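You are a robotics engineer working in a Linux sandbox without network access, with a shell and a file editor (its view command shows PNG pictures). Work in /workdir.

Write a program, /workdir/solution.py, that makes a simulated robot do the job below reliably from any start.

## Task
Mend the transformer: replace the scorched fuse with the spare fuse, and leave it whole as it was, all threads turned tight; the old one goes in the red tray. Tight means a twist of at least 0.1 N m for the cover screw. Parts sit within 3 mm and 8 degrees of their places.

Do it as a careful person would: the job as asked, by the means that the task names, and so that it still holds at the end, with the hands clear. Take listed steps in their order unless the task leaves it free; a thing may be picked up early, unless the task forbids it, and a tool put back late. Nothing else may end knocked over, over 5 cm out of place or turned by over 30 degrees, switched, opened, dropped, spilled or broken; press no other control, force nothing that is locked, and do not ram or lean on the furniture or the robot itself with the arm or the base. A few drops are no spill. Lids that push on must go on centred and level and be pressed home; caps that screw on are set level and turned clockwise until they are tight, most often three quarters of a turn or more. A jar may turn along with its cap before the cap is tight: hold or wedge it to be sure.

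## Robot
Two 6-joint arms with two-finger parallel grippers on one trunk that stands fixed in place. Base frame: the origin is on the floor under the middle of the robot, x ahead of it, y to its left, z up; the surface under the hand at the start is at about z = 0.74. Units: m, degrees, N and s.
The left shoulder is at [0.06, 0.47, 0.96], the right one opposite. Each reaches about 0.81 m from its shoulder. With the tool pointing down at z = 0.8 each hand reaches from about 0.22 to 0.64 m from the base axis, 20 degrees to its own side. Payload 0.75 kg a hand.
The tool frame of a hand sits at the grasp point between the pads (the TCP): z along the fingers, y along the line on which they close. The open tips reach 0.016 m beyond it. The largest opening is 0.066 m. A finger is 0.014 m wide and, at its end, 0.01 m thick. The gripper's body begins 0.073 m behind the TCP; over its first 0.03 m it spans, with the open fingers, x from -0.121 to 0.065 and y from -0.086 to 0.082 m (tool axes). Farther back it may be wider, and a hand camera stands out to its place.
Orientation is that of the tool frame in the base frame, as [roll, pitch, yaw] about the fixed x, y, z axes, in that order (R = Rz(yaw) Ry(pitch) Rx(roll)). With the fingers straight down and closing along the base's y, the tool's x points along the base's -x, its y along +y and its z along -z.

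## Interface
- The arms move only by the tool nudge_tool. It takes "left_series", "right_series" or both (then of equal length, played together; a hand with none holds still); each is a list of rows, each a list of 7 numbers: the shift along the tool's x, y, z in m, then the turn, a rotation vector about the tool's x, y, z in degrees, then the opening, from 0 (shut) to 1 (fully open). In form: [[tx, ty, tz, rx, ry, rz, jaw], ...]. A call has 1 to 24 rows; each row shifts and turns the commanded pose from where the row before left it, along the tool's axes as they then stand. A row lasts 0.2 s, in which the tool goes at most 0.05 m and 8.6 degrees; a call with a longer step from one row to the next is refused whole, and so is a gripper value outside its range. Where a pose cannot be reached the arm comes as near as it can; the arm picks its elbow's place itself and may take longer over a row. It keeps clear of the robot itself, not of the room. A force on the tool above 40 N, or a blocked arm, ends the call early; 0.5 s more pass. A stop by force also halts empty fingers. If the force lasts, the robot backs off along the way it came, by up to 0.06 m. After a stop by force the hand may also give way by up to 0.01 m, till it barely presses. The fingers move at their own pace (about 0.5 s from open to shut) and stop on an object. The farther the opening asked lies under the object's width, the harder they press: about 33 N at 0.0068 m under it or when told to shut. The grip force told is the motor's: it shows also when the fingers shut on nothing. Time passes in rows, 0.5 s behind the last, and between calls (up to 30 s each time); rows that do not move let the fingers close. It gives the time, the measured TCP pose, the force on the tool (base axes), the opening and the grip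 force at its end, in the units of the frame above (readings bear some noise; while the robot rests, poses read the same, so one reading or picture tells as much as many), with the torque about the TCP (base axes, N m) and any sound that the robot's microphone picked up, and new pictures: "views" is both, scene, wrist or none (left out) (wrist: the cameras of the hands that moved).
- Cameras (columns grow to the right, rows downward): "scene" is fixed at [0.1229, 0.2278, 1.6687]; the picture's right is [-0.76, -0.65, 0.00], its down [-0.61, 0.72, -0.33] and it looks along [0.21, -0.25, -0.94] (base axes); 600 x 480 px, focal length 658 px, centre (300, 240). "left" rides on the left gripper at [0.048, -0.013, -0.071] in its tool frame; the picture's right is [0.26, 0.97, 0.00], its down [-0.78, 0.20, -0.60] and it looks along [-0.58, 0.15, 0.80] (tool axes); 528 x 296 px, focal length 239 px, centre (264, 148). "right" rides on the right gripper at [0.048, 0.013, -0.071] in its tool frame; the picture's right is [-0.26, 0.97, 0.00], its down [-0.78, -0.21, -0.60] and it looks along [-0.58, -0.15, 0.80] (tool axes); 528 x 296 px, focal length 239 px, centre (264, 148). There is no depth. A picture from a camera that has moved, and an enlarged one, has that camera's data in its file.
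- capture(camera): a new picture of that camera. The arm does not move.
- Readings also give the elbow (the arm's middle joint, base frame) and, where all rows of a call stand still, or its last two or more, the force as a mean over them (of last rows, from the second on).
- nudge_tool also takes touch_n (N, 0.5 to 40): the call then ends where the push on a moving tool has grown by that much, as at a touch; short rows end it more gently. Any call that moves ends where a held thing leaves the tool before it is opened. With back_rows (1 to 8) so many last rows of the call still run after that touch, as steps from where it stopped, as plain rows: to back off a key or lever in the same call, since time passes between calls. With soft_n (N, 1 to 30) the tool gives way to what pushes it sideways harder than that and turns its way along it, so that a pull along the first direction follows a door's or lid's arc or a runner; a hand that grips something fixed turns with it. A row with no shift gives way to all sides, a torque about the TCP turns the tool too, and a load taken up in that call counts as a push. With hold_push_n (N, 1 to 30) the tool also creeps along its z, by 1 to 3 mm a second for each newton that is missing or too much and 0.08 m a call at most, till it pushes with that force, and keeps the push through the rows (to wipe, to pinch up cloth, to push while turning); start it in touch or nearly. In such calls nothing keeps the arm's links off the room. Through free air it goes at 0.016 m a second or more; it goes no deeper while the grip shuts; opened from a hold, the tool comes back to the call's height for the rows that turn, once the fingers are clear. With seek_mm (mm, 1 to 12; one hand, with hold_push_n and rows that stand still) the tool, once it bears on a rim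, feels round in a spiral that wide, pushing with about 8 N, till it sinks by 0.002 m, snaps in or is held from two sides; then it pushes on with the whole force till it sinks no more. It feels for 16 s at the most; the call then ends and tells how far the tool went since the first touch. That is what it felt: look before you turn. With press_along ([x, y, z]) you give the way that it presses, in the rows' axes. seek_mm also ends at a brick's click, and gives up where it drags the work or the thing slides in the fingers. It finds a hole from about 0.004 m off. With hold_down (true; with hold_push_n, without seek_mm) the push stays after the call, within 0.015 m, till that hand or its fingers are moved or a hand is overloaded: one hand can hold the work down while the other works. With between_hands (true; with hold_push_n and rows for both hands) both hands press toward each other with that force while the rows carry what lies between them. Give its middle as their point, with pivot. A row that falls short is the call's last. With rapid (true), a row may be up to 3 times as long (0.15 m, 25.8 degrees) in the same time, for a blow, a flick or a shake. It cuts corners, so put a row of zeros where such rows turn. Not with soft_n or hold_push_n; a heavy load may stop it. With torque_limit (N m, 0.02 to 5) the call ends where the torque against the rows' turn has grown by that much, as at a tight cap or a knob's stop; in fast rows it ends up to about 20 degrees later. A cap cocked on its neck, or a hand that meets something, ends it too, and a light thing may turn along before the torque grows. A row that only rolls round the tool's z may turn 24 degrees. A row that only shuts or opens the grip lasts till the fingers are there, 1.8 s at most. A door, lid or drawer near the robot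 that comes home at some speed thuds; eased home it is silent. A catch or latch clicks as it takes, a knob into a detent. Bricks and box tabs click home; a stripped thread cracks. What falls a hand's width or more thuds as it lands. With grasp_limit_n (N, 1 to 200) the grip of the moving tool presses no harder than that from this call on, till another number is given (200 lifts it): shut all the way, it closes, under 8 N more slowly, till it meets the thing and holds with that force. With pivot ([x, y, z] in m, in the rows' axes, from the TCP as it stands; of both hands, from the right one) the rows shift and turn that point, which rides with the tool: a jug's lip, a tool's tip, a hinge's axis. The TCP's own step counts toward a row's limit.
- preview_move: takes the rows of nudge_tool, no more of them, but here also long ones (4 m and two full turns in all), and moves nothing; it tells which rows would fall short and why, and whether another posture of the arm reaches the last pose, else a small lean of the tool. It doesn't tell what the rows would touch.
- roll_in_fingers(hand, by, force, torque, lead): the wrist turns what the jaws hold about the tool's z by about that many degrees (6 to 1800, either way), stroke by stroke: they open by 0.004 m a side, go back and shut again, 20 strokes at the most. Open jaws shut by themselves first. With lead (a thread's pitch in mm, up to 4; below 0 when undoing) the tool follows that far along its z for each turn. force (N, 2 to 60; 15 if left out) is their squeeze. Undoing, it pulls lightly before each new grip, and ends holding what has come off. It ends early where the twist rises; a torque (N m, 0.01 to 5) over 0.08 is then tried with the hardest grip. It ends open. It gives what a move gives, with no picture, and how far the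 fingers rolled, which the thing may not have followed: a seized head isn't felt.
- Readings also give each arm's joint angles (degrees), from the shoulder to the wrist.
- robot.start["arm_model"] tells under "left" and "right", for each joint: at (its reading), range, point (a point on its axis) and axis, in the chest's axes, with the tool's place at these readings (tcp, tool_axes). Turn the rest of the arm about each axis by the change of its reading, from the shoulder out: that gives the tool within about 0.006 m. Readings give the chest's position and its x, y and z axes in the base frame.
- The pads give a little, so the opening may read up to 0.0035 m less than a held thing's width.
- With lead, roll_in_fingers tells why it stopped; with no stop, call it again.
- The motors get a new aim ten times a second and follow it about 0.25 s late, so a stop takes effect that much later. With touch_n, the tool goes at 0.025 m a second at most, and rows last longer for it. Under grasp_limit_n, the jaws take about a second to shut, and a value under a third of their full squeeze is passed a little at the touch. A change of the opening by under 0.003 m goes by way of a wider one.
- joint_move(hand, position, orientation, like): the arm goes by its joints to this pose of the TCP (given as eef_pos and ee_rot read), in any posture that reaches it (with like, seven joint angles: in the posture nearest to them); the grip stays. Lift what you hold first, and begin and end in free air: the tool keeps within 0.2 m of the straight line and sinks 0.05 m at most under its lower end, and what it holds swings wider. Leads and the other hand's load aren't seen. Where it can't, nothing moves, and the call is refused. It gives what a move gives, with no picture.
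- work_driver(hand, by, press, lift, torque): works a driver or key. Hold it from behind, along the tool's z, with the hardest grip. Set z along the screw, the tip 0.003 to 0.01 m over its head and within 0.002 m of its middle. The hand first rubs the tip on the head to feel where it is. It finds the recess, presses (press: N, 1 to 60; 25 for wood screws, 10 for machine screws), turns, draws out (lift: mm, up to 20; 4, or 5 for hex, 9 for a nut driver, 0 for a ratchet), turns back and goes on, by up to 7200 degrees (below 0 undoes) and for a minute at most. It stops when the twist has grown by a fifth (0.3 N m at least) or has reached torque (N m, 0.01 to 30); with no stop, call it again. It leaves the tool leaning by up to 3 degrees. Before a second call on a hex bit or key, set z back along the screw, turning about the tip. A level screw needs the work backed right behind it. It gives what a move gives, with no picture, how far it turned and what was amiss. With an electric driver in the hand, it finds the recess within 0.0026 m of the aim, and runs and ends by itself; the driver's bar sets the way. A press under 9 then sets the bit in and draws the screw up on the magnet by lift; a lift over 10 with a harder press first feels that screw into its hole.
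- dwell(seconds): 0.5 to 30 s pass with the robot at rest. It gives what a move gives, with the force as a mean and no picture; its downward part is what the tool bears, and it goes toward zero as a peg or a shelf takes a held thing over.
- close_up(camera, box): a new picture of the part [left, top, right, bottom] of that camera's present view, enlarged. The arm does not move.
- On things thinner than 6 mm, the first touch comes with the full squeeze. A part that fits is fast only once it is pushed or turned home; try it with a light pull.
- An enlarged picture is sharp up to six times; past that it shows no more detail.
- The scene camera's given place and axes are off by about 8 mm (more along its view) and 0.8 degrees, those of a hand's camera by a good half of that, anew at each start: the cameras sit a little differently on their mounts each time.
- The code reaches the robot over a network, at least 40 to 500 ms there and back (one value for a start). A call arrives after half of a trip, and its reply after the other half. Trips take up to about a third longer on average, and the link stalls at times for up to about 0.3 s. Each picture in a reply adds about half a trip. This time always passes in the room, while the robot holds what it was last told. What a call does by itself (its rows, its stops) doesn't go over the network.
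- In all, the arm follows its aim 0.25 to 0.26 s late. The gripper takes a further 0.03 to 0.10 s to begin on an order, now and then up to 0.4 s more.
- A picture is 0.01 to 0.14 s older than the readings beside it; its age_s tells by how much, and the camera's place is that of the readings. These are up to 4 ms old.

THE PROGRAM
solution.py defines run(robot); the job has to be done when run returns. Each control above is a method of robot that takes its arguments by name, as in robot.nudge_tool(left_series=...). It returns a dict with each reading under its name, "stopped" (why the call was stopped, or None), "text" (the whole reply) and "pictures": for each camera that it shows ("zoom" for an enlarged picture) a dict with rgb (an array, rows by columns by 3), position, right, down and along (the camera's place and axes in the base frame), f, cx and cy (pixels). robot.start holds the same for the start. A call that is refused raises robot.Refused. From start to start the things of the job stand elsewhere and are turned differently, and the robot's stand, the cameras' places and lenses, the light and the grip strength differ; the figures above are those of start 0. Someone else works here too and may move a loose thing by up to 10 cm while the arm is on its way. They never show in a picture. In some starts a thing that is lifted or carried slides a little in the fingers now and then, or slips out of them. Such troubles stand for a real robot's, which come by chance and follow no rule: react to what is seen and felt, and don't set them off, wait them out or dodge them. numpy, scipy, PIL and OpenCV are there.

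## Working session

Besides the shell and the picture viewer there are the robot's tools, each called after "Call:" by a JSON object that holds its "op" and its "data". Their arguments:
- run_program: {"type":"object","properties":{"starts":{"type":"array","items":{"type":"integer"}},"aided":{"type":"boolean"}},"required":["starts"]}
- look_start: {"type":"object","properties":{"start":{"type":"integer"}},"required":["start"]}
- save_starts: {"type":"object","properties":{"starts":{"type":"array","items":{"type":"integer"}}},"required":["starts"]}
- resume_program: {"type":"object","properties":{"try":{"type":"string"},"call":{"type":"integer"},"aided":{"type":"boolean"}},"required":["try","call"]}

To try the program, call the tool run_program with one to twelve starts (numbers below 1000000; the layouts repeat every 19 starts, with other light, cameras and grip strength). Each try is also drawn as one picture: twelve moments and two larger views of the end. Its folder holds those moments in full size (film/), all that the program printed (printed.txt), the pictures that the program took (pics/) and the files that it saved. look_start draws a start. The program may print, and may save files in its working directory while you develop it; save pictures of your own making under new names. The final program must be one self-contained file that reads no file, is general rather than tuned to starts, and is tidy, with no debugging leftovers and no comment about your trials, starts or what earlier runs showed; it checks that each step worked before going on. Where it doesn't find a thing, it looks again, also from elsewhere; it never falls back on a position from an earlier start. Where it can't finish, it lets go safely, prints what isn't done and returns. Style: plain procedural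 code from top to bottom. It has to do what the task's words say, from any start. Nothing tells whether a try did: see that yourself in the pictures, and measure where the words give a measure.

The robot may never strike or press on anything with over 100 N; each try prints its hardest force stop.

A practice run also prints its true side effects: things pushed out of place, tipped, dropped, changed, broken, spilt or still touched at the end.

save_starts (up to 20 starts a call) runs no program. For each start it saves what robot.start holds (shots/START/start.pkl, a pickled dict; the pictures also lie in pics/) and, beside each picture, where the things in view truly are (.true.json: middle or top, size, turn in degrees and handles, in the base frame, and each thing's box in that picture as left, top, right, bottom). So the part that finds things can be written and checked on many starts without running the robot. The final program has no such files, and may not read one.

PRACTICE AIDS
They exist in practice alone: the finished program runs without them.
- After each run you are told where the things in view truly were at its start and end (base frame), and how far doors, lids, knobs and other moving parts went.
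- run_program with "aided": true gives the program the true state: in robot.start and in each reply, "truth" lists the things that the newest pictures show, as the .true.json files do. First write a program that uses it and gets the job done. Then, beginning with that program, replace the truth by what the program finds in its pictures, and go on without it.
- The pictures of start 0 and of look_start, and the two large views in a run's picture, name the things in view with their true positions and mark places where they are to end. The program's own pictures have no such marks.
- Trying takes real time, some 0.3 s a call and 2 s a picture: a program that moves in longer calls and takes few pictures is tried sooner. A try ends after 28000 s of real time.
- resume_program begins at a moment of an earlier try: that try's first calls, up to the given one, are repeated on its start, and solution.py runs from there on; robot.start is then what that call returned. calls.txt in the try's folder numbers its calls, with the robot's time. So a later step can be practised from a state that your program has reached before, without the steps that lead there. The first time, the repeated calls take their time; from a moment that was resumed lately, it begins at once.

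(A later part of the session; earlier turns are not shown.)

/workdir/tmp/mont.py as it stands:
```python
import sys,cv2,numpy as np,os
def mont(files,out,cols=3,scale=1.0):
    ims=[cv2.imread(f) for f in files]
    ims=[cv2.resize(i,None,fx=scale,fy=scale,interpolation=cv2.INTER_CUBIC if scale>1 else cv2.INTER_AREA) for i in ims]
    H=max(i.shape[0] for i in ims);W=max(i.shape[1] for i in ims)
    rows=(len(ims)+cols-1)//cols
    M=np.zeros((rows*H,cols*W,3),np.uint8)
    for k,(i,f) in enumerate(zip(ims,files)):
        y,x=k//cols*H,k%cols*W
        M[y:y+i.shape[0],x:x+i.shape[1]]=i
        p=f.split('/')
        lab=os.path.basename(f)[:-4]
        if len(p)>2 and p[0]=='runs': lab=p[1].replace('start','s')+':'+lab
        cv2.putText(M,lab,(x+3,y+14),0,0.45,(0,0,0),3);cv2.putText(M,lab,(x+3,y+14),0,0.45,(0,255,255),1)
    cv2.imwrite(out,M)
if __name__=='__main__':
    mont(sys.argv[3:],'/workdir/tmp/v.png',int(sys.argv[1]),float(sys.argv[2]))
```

```bash
cd /workdir; ls runs/*/pics | tr '\n' ' '
```

```text
runs/002_start2/pics: 000_left.json 000_left.png 000_right.json 000_right.png 000_scene.json 000_scene.png 001_zoom.json 001_zoom.png 002_zoom.json 002_zoom.png 003_zoom.json 003_zoom.png 004_zoom.json 004_zoom.png 005_zoom.json 005_zoom.png 011_right.json 011_right.png 040_right.json 040_right.png 042_zoom.json 042_zoom.png  runs/003_start14/pics: 000_left.json 000_left.png 000_right.json 000_right.png 000_scene.json 000_scene.png 003_right.json 003_right.png 006_right.json 006_right.png 008_right.json 008_right.png 009_zoom.json 009_zoom.png 010_zoom.json 010_zoom.png 012_right.json 012_right.png 013_zoom.json 013_zoom.png 014_zoom.json 014_zoom.png 017_right.json 017_right.png 018_zoom.json 018_zoom.png 020_right.json 020_right.png 021_zoom.json 021_zoom.png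 022_zoom.json 022_zoom.png 023_zoom.json 023_zoom.png 085_right.json 085_right.png 088_right.json 088_right.png 092_right.json 092_right.png 095_right.json 095_right.png 098_right.json 098_right.png 102_right.json 102_right.png 104_right.json 104_right.png 105_zoom.json 105_zoom.png 106_zoom.json 106_zoom.png 108_right.json 108_right.png  runs/003_start4/pics: 000_left.json 000_left.png 000_right.json 000_right.png 000_scene.json 000_scene.png 003_right.json 003_right.png 005_right.json 005_right.png 008_right.json 008_right.png 009_zoom.json 009_zoom.png 010_zoom.json 010_zoom.png 012_right.json 012_right.png 013_zoom.json 013_zoom.png 014_zoom.json 014_zoom.png 016_right.json 016_right.png 017_zoom.json 017_zoom.png 020_right.json 020_right.png 021_zoom.json 021_zoom.png 022_zoom.json 022_zoom.png 023_zoom.json 023_zoom.png 085_right.json 085_right.png 088_right.json 088_right.png 091_right.json 091_right.png 095_right.json 095_right.png 098_right.json 098_right.png 102_right.json 102_right.png 104_right.json 104_right.png 105_zoom.json 105_zoom.png 106_zoom.json 106_zoom.png 108_right.json 108_right.png 
```

```bash
cd /workdir; python3 tmp/mont.py 3 1 $(ls runs/003_start4/pics/0{0[3-9],1,2}*.png | head -15)
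```

```text
(no output)
```

View /workdir/tmp/v.png

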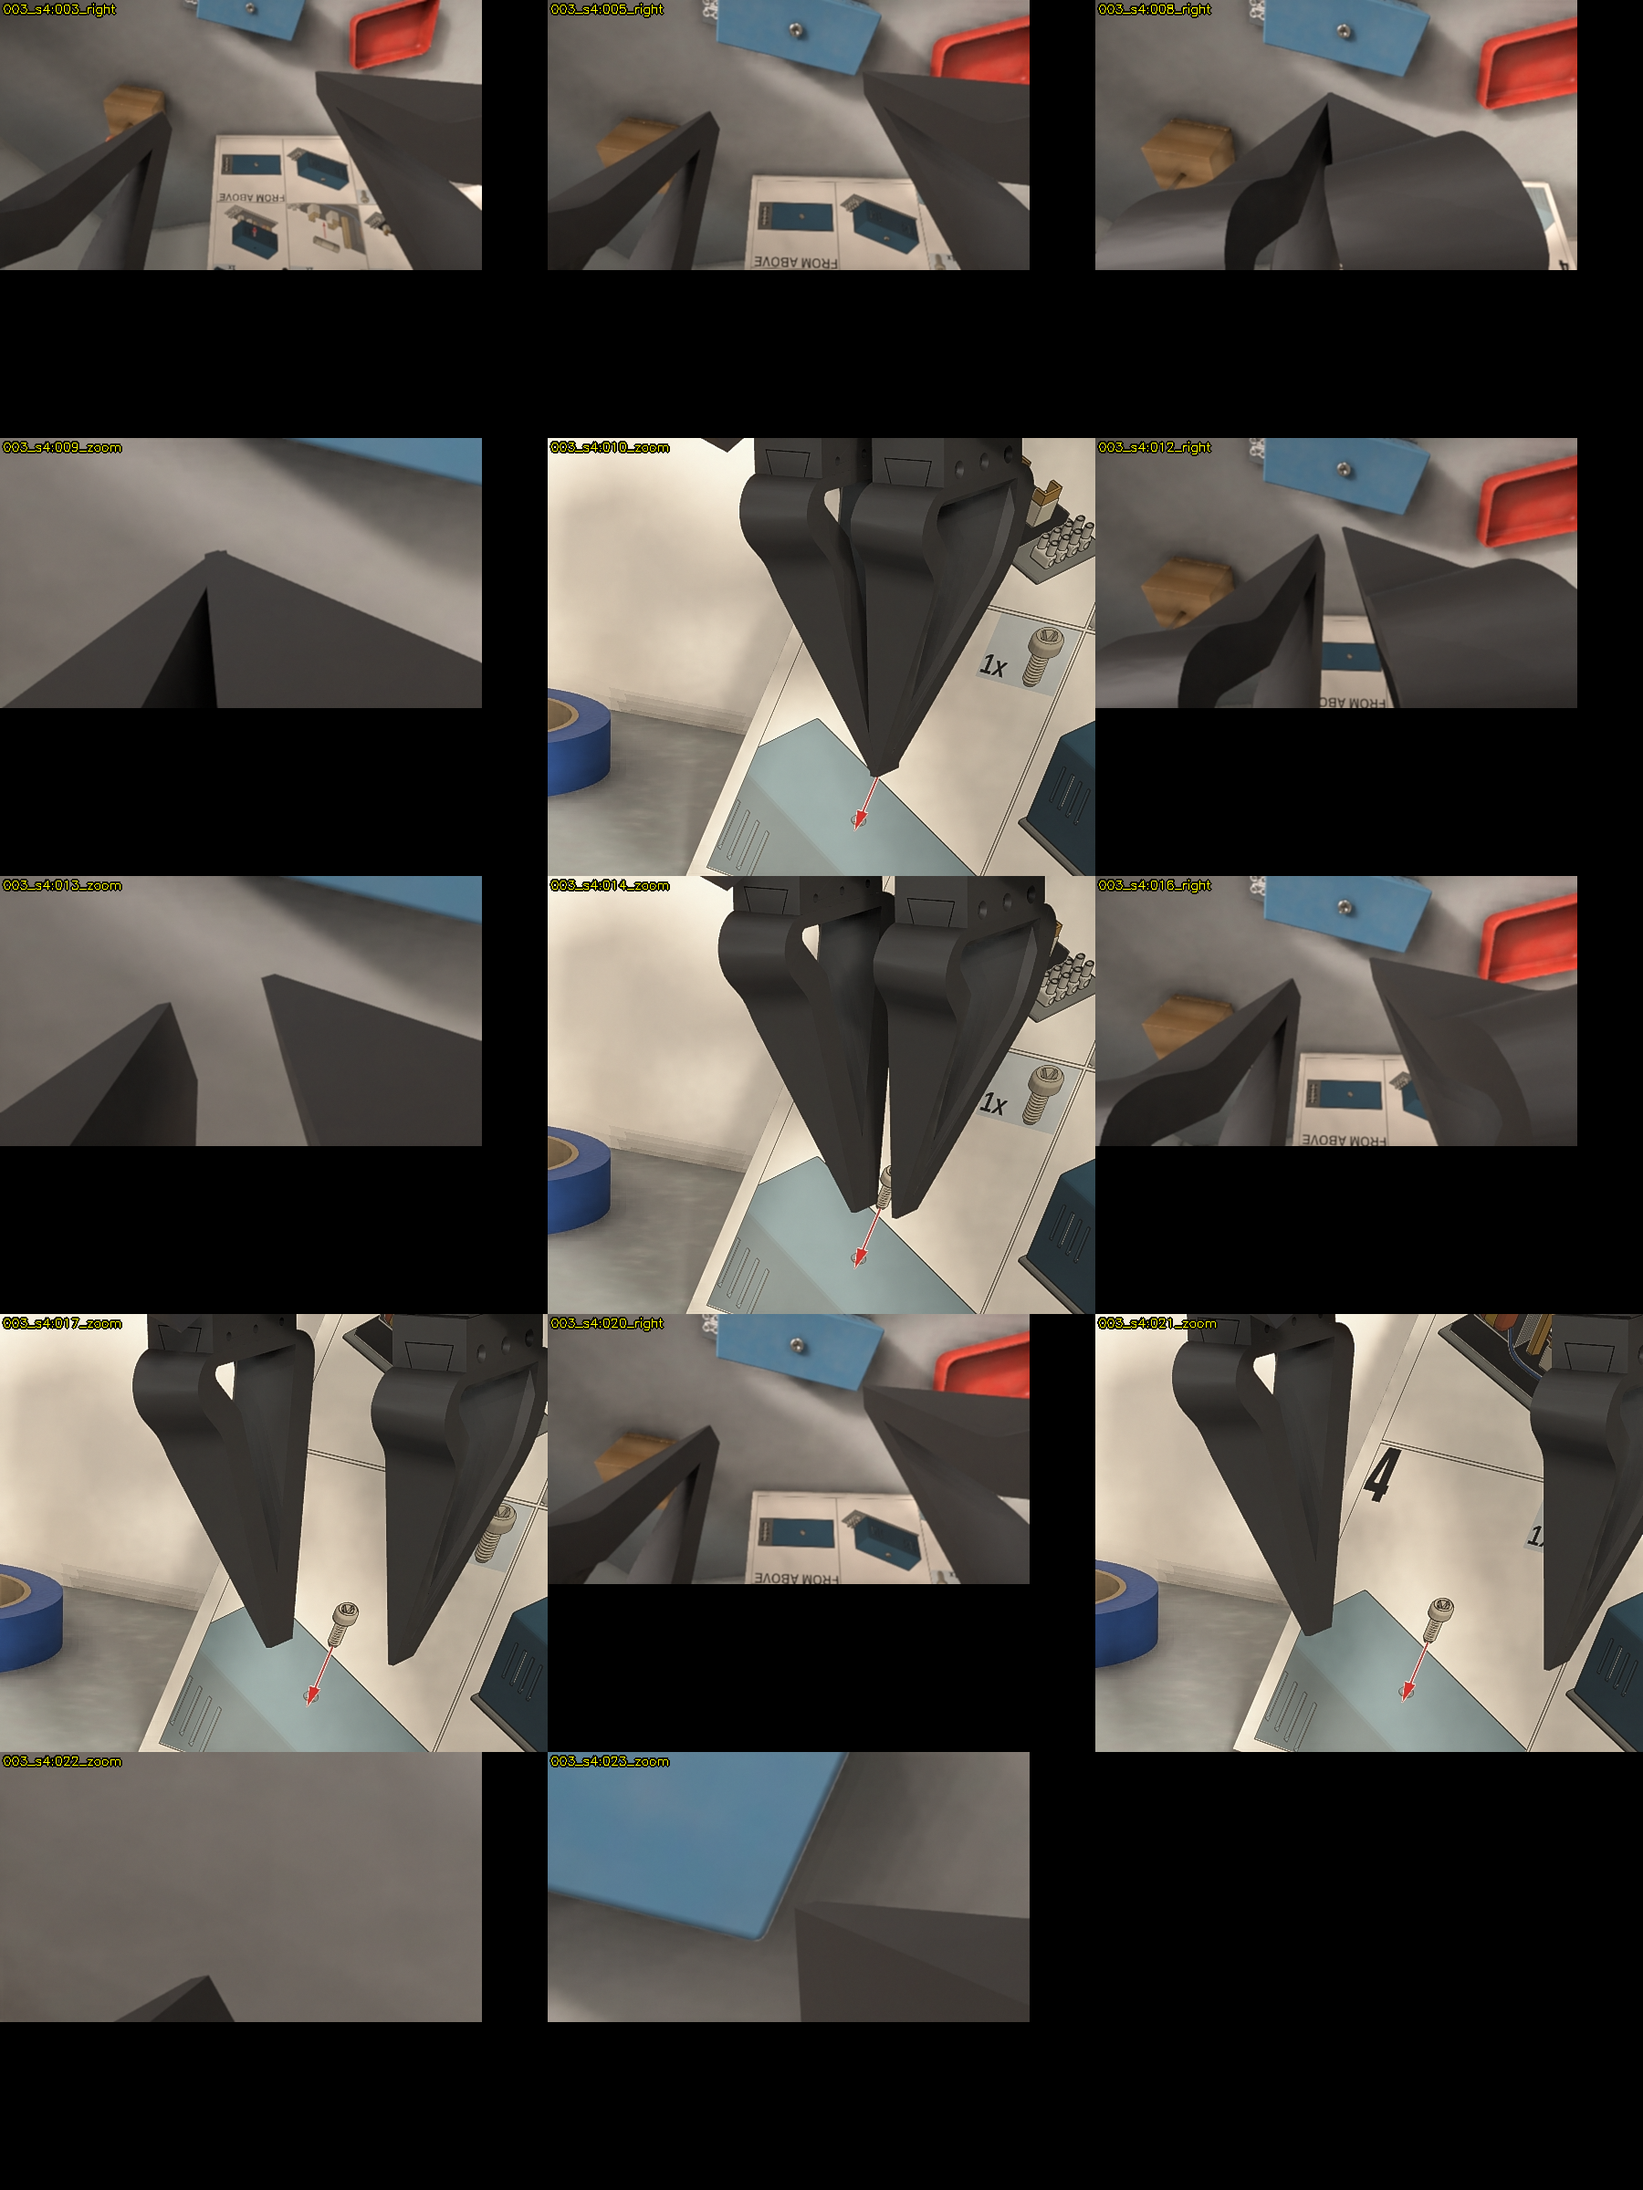

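```bash
cd /workdir; python3 tmp/mont.py 3 1 runs/003_start4/pics/{085_right,104_right,108_right,105_zoom,106_zoom}.png runs/003_start14/pics/{105_zoom,085_right,104_right,108_right}.png
cat > dev/kin.py <<'E'
import numpy as np
from scipy.spatial.transform import Rotation as Rot
J6=[0,1,3,4,5,6]
def ex(v): return Rot.from_rotvec(v).as_matrix()
def rv(R): return Rot.from_matrix(R).as_rotvec()
def fk(m,q,chest=np.array([0,0,0.96])):
    R=np.eye(3);t=np.zeros(3);P=[];A=[]
    for k,j in enumerate(J6):
        a=np.array(m['axis'][j]);a=a/np.linalg.norm(a);p=np.array(m['point'][j])
        P.append(R@p+t+chest);A.append(R@a)
        Rj=ex(a*np.radians(q[k]-m['at'][j]));t=t+R@(p-Rj@p);R=R@Rj
    p=R@np.array(m['tcp'])+t+chest
    Rt=R@Rot.from_matrix(np.array(m['tool_axes']).T).as_matrix()
    P=np.array(P);A=np.array(A)
    return p,Rt,np.r_[np.cross(A,p-P).T,A.T],P
def ik(m,p,R,q):
    q=np.array(q,float)
    for i in range(30):
        p0,R0,J,_=fk(m,q);e=np.r_[p-p0,rv(R@R0.T)]
        if np.linalg.norm(e)<1e-7:break
        q+=np.degrees(np.linalg.solve(J.T@J+1e-6*np.eye(6),J.T@e)).clip(-20,20)
    return q
E
cat > dev/a1.py <<'E'
import pickle,sys
sys.path.insert(0,'dev')
from kin import *
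np.set_printoptions(precision=2,suppress=True,linewidth=200)
for run in sys.argv[1:]:
  D=pickle.load(open(run+'/log.pkl','rb'));m=D['start']['arm_model']['right']
  E=[];T=[]
  for l in D['log']:
    if not l['tag'].startswith('id'): continue
    r=l['state'];q0=np.array(r['right_joint angles'])[J6]
    p=np.array(r['right_eef_pos']);R=Rot.from_euler('xyz',r['right_ee_rot'],degrees=True).as_matrix()
    q=ik(m,p,R,q0);qc=ik(m,*l['cmd']['right'],q0)
    tau=fk(m,q)[2].T@np.r_[r['right_force'],r['right_ft_torque']]
    if run==sys.argv[1]: print(l['tag'][:4].ljust(4),q-q0,'dq',q-(ql if E else q),'e',qc-q,'tau',tau,'mm',(l['cmd']['right'][0]-p)*1000)
    E.append(qc-q);T.append(tau);ql=q
  E=np.array(E);T=np.array(T)
  for j in range(6):
    k=np.polyfit(E[:,j],T[:,j],1);print(j,k,np.std(T[:,j]-np.polyval(k,E[:,j])),E[:,j].min(),E[:,j].max())
E
python3 dev/a1.py runs/003_start4 runs/003_start14
```

```text
id   [ 0.01  0.07 -0.02  0.02 -0.08  0.06] dq [0. 0. 0. 0. 0. 0.] e [-0.26  0.29  0.37  0.28  0.04 -0.08] tau [ 0.1  -1.16 -0.39 -0.05  0.32  0.01] mm [-0.41 -2.67 -4.2 ]
id_r [ 0.    0.02 -0.01 -0.08  0.01  0.08] dq [-0.21  0.15  0.01  0.2   0.09  0.02] e [-0.04  0.15  0.35  0.08 -0.05 -0.1 ] tau [ 0.01 -1.15  0.35 -0.12  0.63 -0.01] mm [-1.01 -1.57 -2.9 ]
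id   [-0.04 -0.07  0.1  -0.03 -0.1  -0.05] dq [ 0.86  0.12 -3.59 -1.65  1.19  1.37] e [-0.09  0.39 -0.5  -0.19  0.28 -0.03] tau [-0.22  0.94  3.16  0.07  1.96  0.03] mm [ 1.79  0.14 -0.85]
id   [-0.03  0.05 -0.05 -0.04  0.03  0.08] dq [-0.29  0.21  0.25  0.29 -0.17 -1.17] e [-0.32 -0.46  0.48  0.24 -0.26 -0.32] tau [ 0.45 -0.65 -2.01  0.06 -1.14 -0.  ] mm [ 1.   -1.94  1.53]
id   [-0.05 -0.03  0.02 -0.01  0.07 -0.  ] dq [-0.12 -0.07  0.27  0.23 -0.16 -0.08] e [ 0.18 -0.22  0.51  0.36 -0.3   0.1 ] tau [-0.64 -0.25 -0.85 -0.33 -0.48 -0.02] mm [-2.99  0.5  -0.72]
id   [-0.05 -0.03  0.01 -0.04 -0.06 -0.  ] dq [-0.    0.8  -1.71 -0.03  0.77 -0.6 ] e [-0.09  0.28 -0.16  0.02  0.05 -0.03] tau [0.23 0.96 3.21 0.19 1.96 0.02] mm [ 0.81 -0.14 -1.6 ]
id_r [-0.06  0.07 -0.08  0.    0.11 -0.  ] dq [-0.01  0.1  -0.19 -0.06  0.17  0.  ] e [-0.08  0.18  0.03  0.08 -0.12 -0.03] tau [-0.37  0.76  2.76 -0.06  1.71  0.  ] mm [ 0.41 -0.14 -1.7 ]
id   [-0.02  0.04  0.09 -0.04 -0.04  0.01] dq [-1.06  0.88 -0.13  1.96  0.05  1.21] e [-0.08  0.41 -0.31  0.23  0.13 -0.01] tau [ 0.21  0.14  2.21 -0.04  1.72 -0.07] mm [ 0.34  0.56 -1.99]
id   [-0.01  0.    0.06 -0.02 -0.09  0.03] dq [ 0.71 -0.44  1.78 -1.19 -1.25 -0.18] e [ 0.28 -1.63  0.87 -0.34 -0.51  0.15] tau [-0.09  0.14 -3.28  0.09 -2.51  0.04] mm [-1.48  0.12  9.74]
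id   [-0.04 -0.02 -0.03  0.05  0.   -0.01] dq [ 0.67 -0.02  0.   -0.33  0.3  -0.24] e [ 0.11 -0.44 -0.13  0.07  0.1  -0.25] tau [-0.26  1.45  1.31 -0.08  0.21  0.02] mm [-0.53  1.33  4.44]
id   [ 0.   -0.05  0.    0.03 -0.05  0.  ] dq [ 0.15 -0.73  3.24  0.98 -1.95 -1.29] e [ 0.04 -1.5   1.    0.48 -0.61 -0.3 ] tau [ 0.14 -0.09 -3.67  0.01 -2.78  0.01] mm [-2.24  0.08  7.81]
id_r [-0.01  0.02  0.01 -0.04  0.01  0.02] dq [-0.01 -0.13  0.31  0.23 -0.14 -0.19] e [ 0.05 -1.38  0.7   0.25 -0.47 -0.11] tau [-0.17 -0.5  -3.59 -0.1  -2.39  0.02] mm [-1.14  0.48  8.21]
id   [ 0.04 -0.   -0.04 -0.01 -0.01 -0.06] dq [ 0.04 -1.22  1.65  0.03 -2.52  0.52] e [ 0.1  -1.37  0.84  0.4  -0.69 -0.29] tau [ 0.08  0.04 -3.32  0.06 -2.4  -0.03] mm [-1.94  0.94  7.46]
id   [-0.06 -0.01  0.01 -0.04  0.05  0.02] dq [ 0.6   0.79 -4.25  0.27  2.16  3.38] e [ 0.07  0.68 -0.78  0.22  0.32  0.21] tau [ 0.27  0.95  3.24 -0.04  1.98 -0.05] mm [-0.01  2.46 -1.95]
id   [ 0.   -0.01  0.1   0.   -0.02 -0.05] dq [-0.03  1.7  -3.71 -0.75  3.33  0.63] e [-0.19  0.58 -0.67 -0.01  0.35 -0.03] tau [-0.24  0.89  3.46 -0.04  2.25 -0.02] mm [ 2.21  0.24 -1.7 ]
id   [ 0.04  0.02  0.   -0.03  0.    0.03] dq [-0.77  0.03  1.51 -0.24 -0.08 -3.32] e [-0.13 -0.95  0.42 -0.14 -0.35 -0.03] tau [-0.05 -0.6  -3.02  0.02 -1.96  0.01] mm [ 1.4  -0.72  6.07]
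id_r [ 0.    0.01 -0.05 -0.02  0.01 -0.09] dq [-0.04 -0.    0.25 -0.09 -0.3  -0.02] e [-0.09 -0.94  0.17 -0.05 -0.06 -0.01] tau [-0.33  0.06 -2.29  0.   -1.73  0.02] mm [ 1.   -0.22  7.27]
id   [ 0.05 -0.01  0.07 -0.02 -0.    0.02] dq [-1.15 -0.12 -1.48  1.4   0.69  0.61] e [-0.08 -0.95 -0.65  0.33  0.41  0.16] tau [ 0.17  2.49  1.14 -0.11 -0.42 -0.1 ] mm [ 1.13  2.33 11.66]
id   [ 0.02  0.02  0.08 -0.01 -0.08  0.01] dq [ 4.27  0.03 -0.28 -4.38  2.42  5.49] e [-0.05 -1.24 -0.2  -0.27  0.18  0.38] tau [ 0.16  2.51  0.99  0.13 -0.55 -0.02] mm [ 1.94  0.51 11.74]
id   [-0.06 -0.03 -0.    0.03 -0.05 -0.03] dq [-4.58  0.95 -1.59  4.24 -1.87 -5.44] e [ 0.04  0.44 -0.23  0.45 -0.35 -0.11] tau [ 0.22  0.83  3.47 -0.08  2.63 -0.03] mm [-0.4   2.57 -2.7 ]
id   [-0.06 -0.   -0.06  0.03  0.07  0.06] dq [ 0.01 -2.78  4.15  0.3  -1.38 -1.41] e [ 0.14 -1.38  0.88  0.46 -0.6  -0.32] tau [-0.31 -0.73 -3.72 -0.15 -2.5  -0.  ] mm [-2.73  0.78  7.53]
id_r [-0.05 -0.01  0.    0.03 -0.08  0.06] dq [ 0.   -0.11  0.26  0.   -0.15 -0.  ] e [ 0.13 -1.28  0.62  0.45 -0.45 -0.32] tau [-0.48 -0.07 -3.38 -0.2  -2.5   0.01] mm [-2.33  1.28  7.93]
id   [-0.01 -0.05  0.03  0.04 -0.01 -0.07] dq [ 1.34  0.05  0.02 -1.99 -0.32  1.17] e [ 0.24  0.57  0.26 -0.1  -0.32  0.37] tau [ 0.37 -1.24 -0.88  0.26  0.04  0.03] mm [-1.89  0.38 -6.24]
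id   [-0.02  0.06 -0.01  0.03 -0.03 -0.1 ] dq [-0.3   0.12 -0.04  0.09 -0.02 -0.43] e [-0.09  0.31  0.28  0.21 -0.15 -0.21] tau [ 0.1  -0.69  0.33 -0.07  0.5  -0.03] mm [-0.63 -1.03 -4.12]
id   [ 0.01 -0.03 -0.02  0.03 -0.02 -0.02] dq [ 0.02 -0.09  0.19 -0.2   0.    0.18] e [ 0.32 -0.19  0.67  0.   -0.59 -0.03] tau [-0.39 -1.08 -2.18 -0.05 -1.12  0.03] mm [-2.86  0.67 -1.75]
id   [-0.07  0.07 -0.02  0.11 -0.05  0.05] dq [ 0.42  0.79 -1.4   0.18 -0.23  1.87] e [ 0.19  0.41 -0.37  0.17 -0.17  0.08] tau [ 0.33  0.43  3.04  0.02  2.43 -0.03] mm [-0.68  2.89 -1.69]
id_r [-0.02  0.    0.   -0.08 -0.06  0.02] dq [ 0.05  0.03 -0.08 -0.09 -0.01 -0.03] e [ 0.14  0.38 -0.3   0.25 -0.16  0.11] tau [-0.12  0.61  2.98 -0.13  2.27 -0.03] mm [-0.78  2.49 -1.79]
id   [-0.06  0.07 -0.21 -0.03  0.15 -0.02] dq [-0.04  0.47 -0.52  0.05  0.91 -0.94] e [-0.04  0.2   0.34  0.06 -0.15 -0.16] tau [ 0.19 -0.06  1.86  0.08  1.46  0.02] mm [-0.63 -1.21 -3.41]
id   [-0.05  0.07  0.    0.01  0.07  0.01] dq [ 1.31  2.1  -0.99 -1.46  0.03  2.83] e [ 0.06  0.4  -0.23  0.13  0.08 -0.08] tau [ 0.4   1.11  3.47  0.24  2.15 -0.  ] mm [-0.6   0.8  -2.41]
id   [-0.06  0.08 -0.01 -0.02 -0.06  0.01] dq [-1.12 -2.    3.18  0.67 -1.03 -2.8 ] e [-0.15 -1.22  0.47  0.56 -0.33 -0.48] tau [ 0.22 -0.56 -3.7  -0.01 -2.51 -0.01] mm [-0.36  0.46  8.11]
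id   [-0.07  0.01 -0.03  0.01  0.03 -0.09] dq [-0.   -0.06  0.08  0.63 -0.21 -0.59] e [ 0.21 -0.66  0.08  0.14 -0.54  0.25] tau [-0.17  1.11  0.31 -0.18 -0.1  -0.03] mm [-0.63  3.15  5.29]
id_r [-0.07 -0.01 -0.05  0.07 -0.01 -0.11] dq [-0.   -0.03 -0.01  0.06 -0.04 -0.02] e [ 0.21 -0.64  0.1   0.08 -0.5   0.27] tau [ 0.04  1.53  0.54 -0.07 -0.13  0.01] mm [-0.63  2.85  4.99]
id   [-0.02 -0.   -0.   -0.06 -0.07  0.03] dq [-2.05  1.81 -4.25  1.97  1.45 -0.56] e [ 0.01  0.74 -0.91  0.39  0.48 -0.03] tau [-0.06  0.84  3.19 -0.1   2.06  0.02] mm [-0.01  2.37 -1.93]
id   [-0.02  0.04 -0.07 -0.    0.03  0.02] dq [ 1.6  -1.15  3.23 -1.54 -0.8   0.29] e [ 0.12 -1.3   0.4  -0.01 -0.22  0.15] tau [-0.38  0.03 -3.59 -0.03 -2.78  0.02] mm [-0.72  0.78  9.26]
id   [ 0.01 -0.04  0.06  0.01 -0.05 -0.  ] dq [ 0.02 -0.09 -1.48 -0.19  1.81 -0.32] e [ 0.08 -0.27 -0.73  0.1   0.38 -0.17] tau [ 0.65  1.79  2.    0.24  0.63 -0.01] mm [0.58 2.68 6.06]
id   [ 0.05 -0.02 -0.01 -0.05 -0.    0.03] dq [-0.06  0.03  0.84  0.04 -1.45  0.03] e [-0.19 -0.6   0.44  0.49 -0.34 -0.12] tau [ 0.58 -0.33 -2.16  0.12 -1.44 -0.02] mm [-0.2  -0.25  2.97]
id_r [-0.01 -0.04  0.06 -0.05 -0.04 -0.02] dq [-0.05 -0.03  0.06 -0.   -0.04 -0.05] e [-0.13 -0.57  0.38  0.49 -0.3  -0.07] tau [ 0.48 -0.66 -2.34  0.09 -1.42 -0.06] mm [-0.5   0.15  3.07]
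id   [-0.04 -0.03  0.08 -0.01 -0.08 -0.03] dq [-0.03 -0.48  1.32 -0.46 -0.54  0.6 ] e [ 0.18 -1.28  0.43 -0.01 -0.34  0.12] tau [-0.19 -0.17 -3.66  0.07 -2.68  0.03] mm [-0.99  1.28  8.9 ]
id   [-0.05 -0.02  0.06  0.   -0.06 -0.01] dq [ 0.39  0.   -0.02 -0.09  0.32  0.02] e [ 0.12 -1.18 -0.09  0.19 -0.1  -0.15] tau [ 0.02  1.86  0.79  0.12 -0.41  0.03] mm [-0.17  2.69 10.61]
id   [-0.05  0.   -0.03  0.03  0.03  0.04] dq [-0.81  0.02 -0.1   0.83  0.29 -1.55] e [ 0.02 -0.96 -0.18  0.07  0.18 -0.22] tau [ 0.59  1.5  -0.13  0.14 -0.99 -0.05] mm [0.43 1.35 9.18]
id   [ 0.02  0.01 -0.08  0.03  0.11  0.02] dq [-0.02 -0.29  0.76  0.   -1.32 -0.12] e [-0.12 -1.19  0.33  0.29 -0.24 -0.31] tau [-0.28 -0.17 -3.9  -0.06 -2.86  0.  ] mm [0.34 0.37 8.58]
id_r [ 0.02 -0.03  0.03  0.01 -0.01  0.02] dq [-0.   -0.13  0.21 -0.02 -0.22  0.  ] e [-0.12 -1.06  0.12  0.32 -0.02 -0.32] tau [ 0.33 -0.2  -3.59  0.18 -2.58  0.03] mm [0.34 0.57 8.48]
id   [-0.   -0.07  0.1  -0.02 -0.11  0.  ] dq [ 0.68 -0.05 -1.93 -0.33  2.1   2.08] e [ 0.31  0.55 -0.8  -0.16  0.4   0.37] tau [ 0.21  1.07  3.06  0.13  1.8  -0.01] mm [-0.65  2.84 -0.78]
id   [-0.07  0.06 -0.01  0.03 -0.05 -0.06] dq [ 0.03  0.14  1.09 -0.05 -0.64 -0.96] e [-0.   -1.2   0.55 -0.15 -0.55  0.11] tau [ 0.04 -0.39 -3.52  0.05 -2.45  0.06] mm [0.69 0.08 7.58]
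id   [-0.   -0.03  0.14 -0.05 -0.12 -0.01] dq [-0.04 -0.09  0.25 -0.28 -0.47  0.25] e [-0.16 -0.71 -0.27  0.21 -0.01  0.08] tau [-0.31  0.07 -2.25 -0.01 -1.65  0.01] mm [1.79 1.37 7.44]
id   [ 0.04 -0.    0.08 -0.02 -0.05  0.07] dq [-0.16  0.02 -0.06  0.23  0.07 -0.22] e [-0.11 -0.74 -0.28  0.25  0.2  -0.29] tau [ 0.63  1.55  0.65  0.16 -0.36 -0.01] mm [0.92 1.19 7.73]
id_r [-0.   -0.03 -0.04  0.06  0.05  0.  ] dq [-0.04 -0.03 -0.11  0.08  0.2  -0.06] e [-0.07 -0.71 -0.16  0.17  0.01 -0.23] tau [ 0.15  1.26  0.98 -0.03  0.02  0.02] mm [0.92 1.29 6.93]
id   [-0.01  0.03 -0.   -0.08  0.02  0.04] dq [-0.01 -0.04 -0.27 -0.14 -0.02  0.03] e [ 0.1   0.01 -0.8  -0.05  0.29  0.32] tau [0.35 1.19 2.03 0.25 1.   0.04] mm [1.15 2.8  3.93]
id   [-0.04  0.02  0.03  0.02 -0.07  0.06] dq [ 0.17 -0.01 -0.06  0.5  -0.09  0.52] e [ 0.28 -0.26 -0.03  0.42 -0.04  0.25] tau [-0.31  0.62  0.19 -0.26 -0.31 -0.03] mm [-2.85  2.65  2.42]
id   [-0.08 -0.04  0.07  0.03 -0.05 -0.04] dq [-0.84 -1.26  0.94  1.31 -0.28 -0.1 ] e [-0.13 -1.17  0.27  0.4  -0.18 -0.25] tau [ 0.29  0.25 -3.34  0.06 -2.61 -0.  ] mm [0.07 0.48 8.73]
0 [-0.58  0.06] 0.29844415998438956 -0.3182389318982217 0.3169985164635065
1 [0.07 0.4 ] 0.9300145027636688 -1.6340373447015288 0.7408989487188862
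2 [-4.31  0.03] 1.5058552627123032 -0.9079822975416789 1.0027322843236988
3 [-0.23  0.05] 0.11982227314292422 -0.3361129444745142 0.5600336065135936
4 [3.37 0.06] 1.4244647077905221 -0.6934442353833958 0.4830956997624014
5 [-0.01 -0.  ] 0.0307242081636382 -0.48120682728718833 0.38027198540952156
0 [-0.5   0.04] 0.28927302583336995 -0.2283432816742561 0.3116053327622481
1 [0.63 0.65] 1.0509771927346512 -1.892756204054976 0.5943224236477889
2 [-4.24 -0.31] 2.7715076631991478 -0.8955371398539356 1.398798652935696
3 [-0.24 -0.01] 0.10470052157525189 -0.4095464816460097 0.33480596351910874
4 [ 2.2  -0.38] 2.371328412615119 -0.9692229012834019 0.6596181107623806
5 [-0.03 -0.  ] 0.030556234633193062 -0.41195468470736785 0.48630454042149296
```

View /workdir/tmp/v.png

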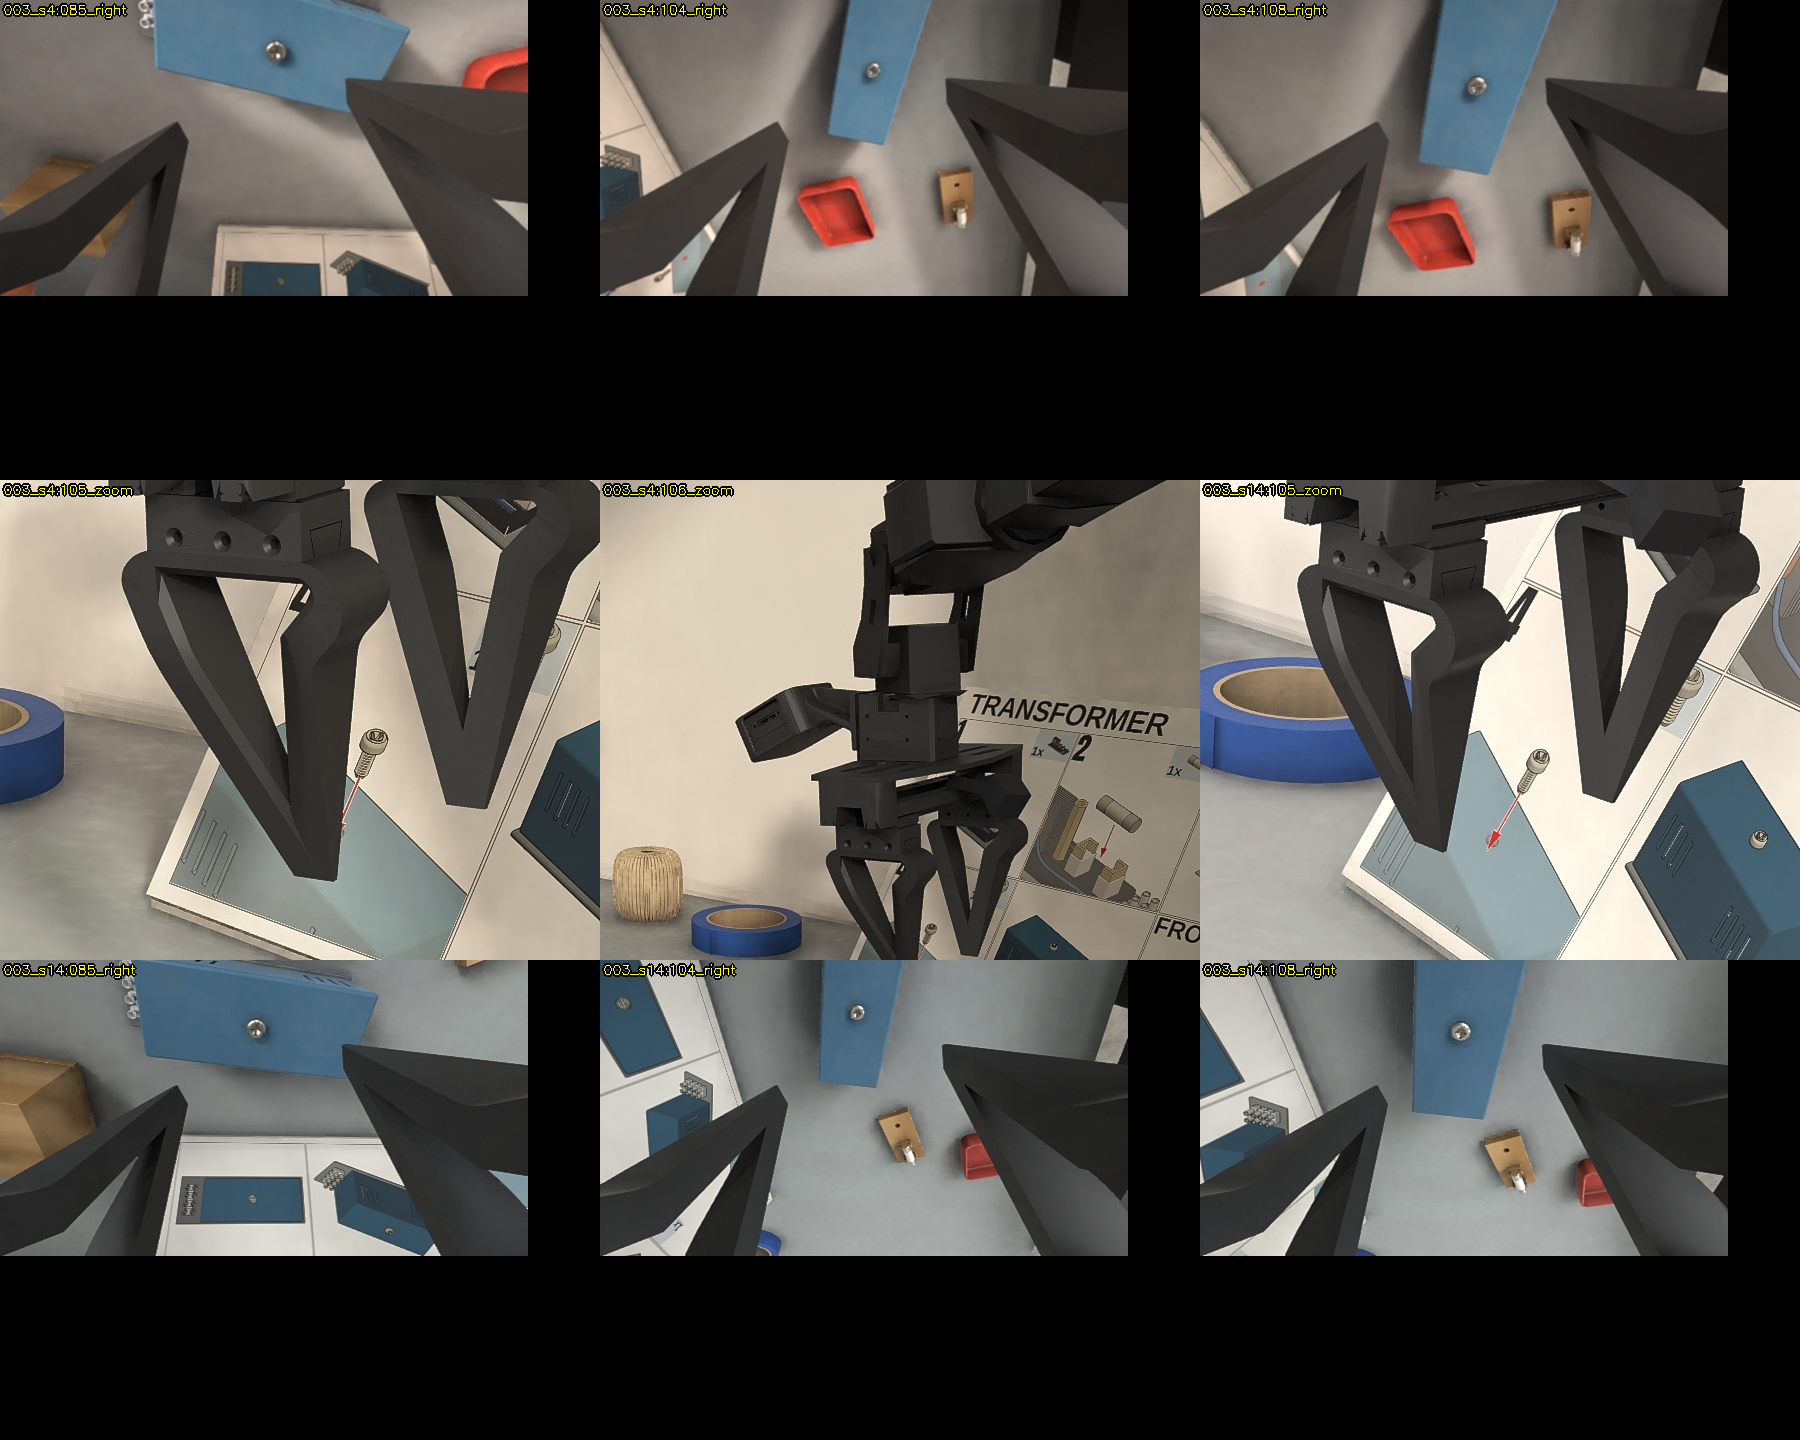

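```bash
cd /workdir; cat > dev/a2.py <<'E'
import pickle,numpy as np,cv2
from scipy.spatial.transform import Rotation as Rot
np.set_printoptions(precision=4,suppress=True,linewidth=200)
ims=[]
for i in range(19):
    s=pickle.load(open(f'shots/{i}/start.pkl','rb'))
    for h in ('left','right'):
        pic=s['pictures'][h];p=np.array(s[h+'_eef_pos']);R=Rot.from_euler('xyz',s[h+'_ee_rot'],degrees=True).as_matrix()
        if i<8: print(i,h,R.T@(pic['position']-p),R.T@pic['right'],R.T@pic['along'],pic['f'],pic['cx'],pic['cy'],s[h+'_gripper_width'],s['pictures']['scene']['f'])
        ims.append(pic['rgb'][40:180,120:400])
ims+= [ims[0]*0]*4
cv2.imwrite('tmp/v.png',np.vstack([np.hstack(ims[k:k+6]) for k in range(0,42,6)])[...,::-1])
E
python3 dev/a2.py
```

```text
0 left [ 0.047  -0.0115 -0.0713] [ 0.2549  0.9669 -0.0007] [-0.5767  0.1525  0.8026] 239.3 264.0 148.0 0.0661 658.3
0 right [ 0.0493  0.013  -0.0709] [-0.2556  0.9668 -0.0003] [-0.5767 -0.1523  0.8026] 239.3 264.0 148.0 0.0661 658.3
1 left [ 0.0466 -0.0116 -0.0718] [ 0.2556  0.9668 -0.0014] [-0.5762  0.1534  0.8027] 239.3 264.0 148.0 0.0659 659.4
1 right [ 0.0492  0.0132 -0.0706] [-0.2551  0.9669 -0.0004] [-0.5764 -0.1517  0.803 ] 239.3 264.0 148.0 0.0662 659.4
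2 left [ 0.0471 -0.0134 -0.0714] [ 0.2564  0.9666 -0.0022] [-0.5763  0.1548  0.8023] 239.3 264.0 148.0 0.066 624.3
2 right [ 0.0478  0.0137 -0.0709] [-0.2562  0.9667 -0.0028] [-0.5769 -0.1506  0.8029] 239.3 264.0 148.0 0.066 624.3
3 left [ 0.0497 -0.013  -0.0713] [ 0.2554  0.9668 -0.0005] [-0.5766  0.1527  0.8026] 239.3 264.0 148.0 0.066 659.4
3 right [ 0.0472  0.0118 -0.0709] [-0.2573  0.9663 -0.0004] [-0.576 -0.153  0.803] 239.3 264.0 148.0 0.0663 659.4
4 left [ 0.0474 -0.0111 -0.0693] [ 0.2544  0.967  -0.0004] [-0.5762  0.152   0.803 ] 239.3 264.0 148.0 0.066 659.4
4 right [ 0.0484  0.0117 -0.0706] [-0.2568  0.9664 -0.0006] [-0.5768 -0.1527  0.8025] 239.3 264.0 148.0 0.066 659.4
5 left [ 0.0498 -0.0128 -0.0717] [ 0.2558  0.9668 -0.0014] [-0.5765  0.1538  0.8025] 239.3 264.0 148.0 0.0661 659.4
5 right [ 0.0469  0.0116 -0.0707] [-0.2554  0.9669 -0.0018] [-0.5756 -0.1506  0.8037] 239.3 264.0 148.0 0.0659 659.4
6 left [ 0.0488 -0.0143 -0.0713] [0.2564 0.9666 0.0001] [-0.5758  0.1526  0.8033] 239.3 264.0 148.0 0.0661 620.5
6 right [ 0.0471  0.013  -0.0703] [-0.2562  0.9666  0.0007] [-0.5754 -0.1531  0.8034] 239.3 264.0 148.0 0.066 620.5
7 left [ 0.0468 -0.0116 -0.0715] [0.2563 0.9666 0.0003] [-0.576   0.1524  0.8031] 239.3 264.0 148.0 0.0658 659.4
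7 right [ 0.0496  0.0128 -0.071 ] [-0.2546  0.9671  0.0012] [-0.5768 -0.1528  0.8025] 239.3 264.0 148.0 0.066 659.4
```

View /workdir/tmp/v.png

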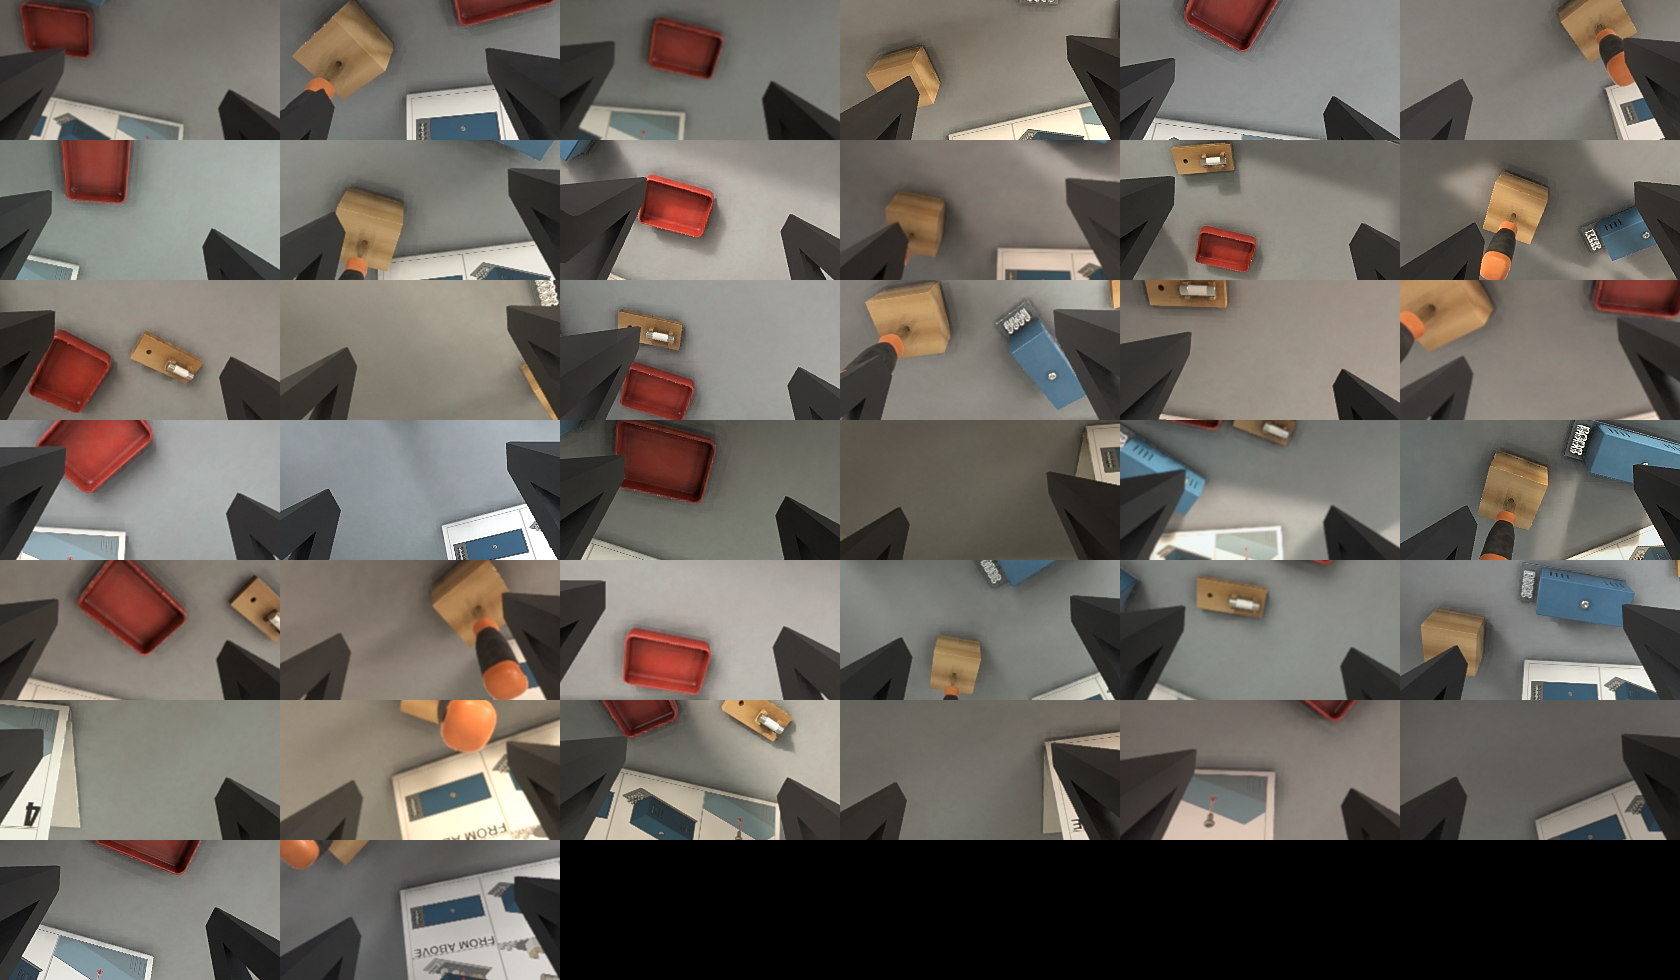

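```bash
cd /workdir; cat > dev/a3.py <<'E'
import pickle,numpy as np,cv2
from scipy.spatial.transform import Rotation as Rot
np.set_printoptions(precision=4,suppress=True,linewidth=200)
D=pickle.load(open('runs/003_start4/log.pkl','rb'))
for l in D['log']:
    for c,pic in l['reply']['pictures'].items():
        if c=='right':
            s=l['state'];h=c
            p=np.array(s[h+'_eef_pos']);R=Rot.from_euler('xyz',s[h+'_ee_rot'],degrees=True).as_matrix()
            print(l['tag'],R.T@(pic['position']-p),pic['position']-p-R@[0.048,0.013,-0.071],R.T@pic['right'],R.T@pic['along'],s[h+'_gripper_width'],list(l['reply'].keys())[:5])
E
python3 dev/a3.py
```

```text
high [ 0.0483  0.0122 -0.0709] [-0.0003 -0.0008 -0.0001] [-0.2584  0.9661 -0.0006] [-0.5761 -0.1535  0.8028] 0.066 ['stopped', 'text', 'taken', 'truth', 'pictures']
mid [ 0.0483  0.0118 -0.0706] [-0.0003 -0.0012 -0.0004] [-0.2579  0.9662 -0.0019] [-0.5771 -0.1525  0.8023] 0.066 ['stopped', 'text', 'taken', 'truth', 'pictures']
jaw0 [ 0.0488  0.0117 -0.0708] [-0.0008 -0.0013 -0.0002] [-0.2566  0.9665 -0.0009] [-0.577  -0.1524  0.8024] 0.0 ['stopped', 'text', 'taken', 'truth', 'pictures']
jaw0.15 [ 0.0487  0.0118 -0.0708] [-0.0007 -0.0012 -0.0002] [-0.2567  0.9665 -0.0008] [-0.5767 -0.1525  0.8026] 0.01 ['stopped', 'text', 'taken', 'truth', 'pictures']
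jaw0.5 [ 0.0485  0.0119 -0.0706] [-0.0005 -0.0011 -0.0004] [-0.2574  0.9664 -0.    ] [-0.5759 -0.1534  0.8029] 0.0327 ['stopped', 'text', 'taken', 'truth', 'pictures']
jaw1 [ 0.0485  0.0119 -0.0707] [-0.0005 -0.0011 -0.0003] [-0.2575  0.9663 -0.    ] [-0.5754 -0.1534  0.8033] 0.066 ['stopped', 'text', 'taken', 'truth', 'pictures']
low [ 0.0481  0.012  -0.0707] [-0.0001 -0.001  -0.0003] [-0.2565  0.9666 -0.001 ] [-0.5771 -0.1522  0.8024] 0.066 ['stopped', 'text', 'taken', 'truth', 'pictures']
low [ 0.0484  0.0119 -0.0708] [-0.0004 -0.0011 -0.0002] [-0.2579  0.9662  0.0004] [-0.5757 -0.1539  0.8031] 0.066 ['stopped', 'text', 'taken', 'truth', 'pictures']
low [ 0.0484  0.0119 -0.0707] [-0.0004 -0.0011 -0.0003] [-0.2581  0.9662  0.0001] [-0.5762 -0.1541  0.8026] 0.066 ['stopped', 'text', 'taken', 'truth', 'pictures']
low [ 0.0483  0.0117 -0.0706] [-0.0003 -0.0013 -0.0004] [-0.2572  0.9664 -0.0001] [-0.5764 -0.1533  0.8027] 0.066 ['stopped', 'text', 'taken', 'truth', 'pictures']
low [ 0.0482  0.0119 -0.0708] [-0.0002 -0.0011 -0.0002] [-0.2579  0.9663 -0.0002] [-0.5756 -0.1535  0.8032] 0.066 ['stopped', 'text', 'taken', 'truth', 'pictures']
low [ 0.0484  0.0116 -0.0708] [-0.0004 -0.0014 -0.0002] [-0.2572  0.9664 -0.0001] [-0.5756 -0.1531  0.8033] 0.066 ['stopped', 'text', 'taken', 'truth', 'pictures']
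mid90 [ 0.0488  0.0132 -0.0709] [-0.0002 -0.0008 -0.    ] [-0.2576  0.9663 -0.0002] [-0.5763 -0.1535  0.8027] 0.066 ['stopped', 'text', 'taken', 'truth', 'pictures']
low90 [ 0.0489  0.0128 -0.0706] [ 0.0002 -0.0009 -0.0004] [-0.2569  0.9664  0.0001] [-0.5779 -0.1538  0.8014] 0.066 ['stopped', 'text', 'taken', 'truth', 'pictures']
```

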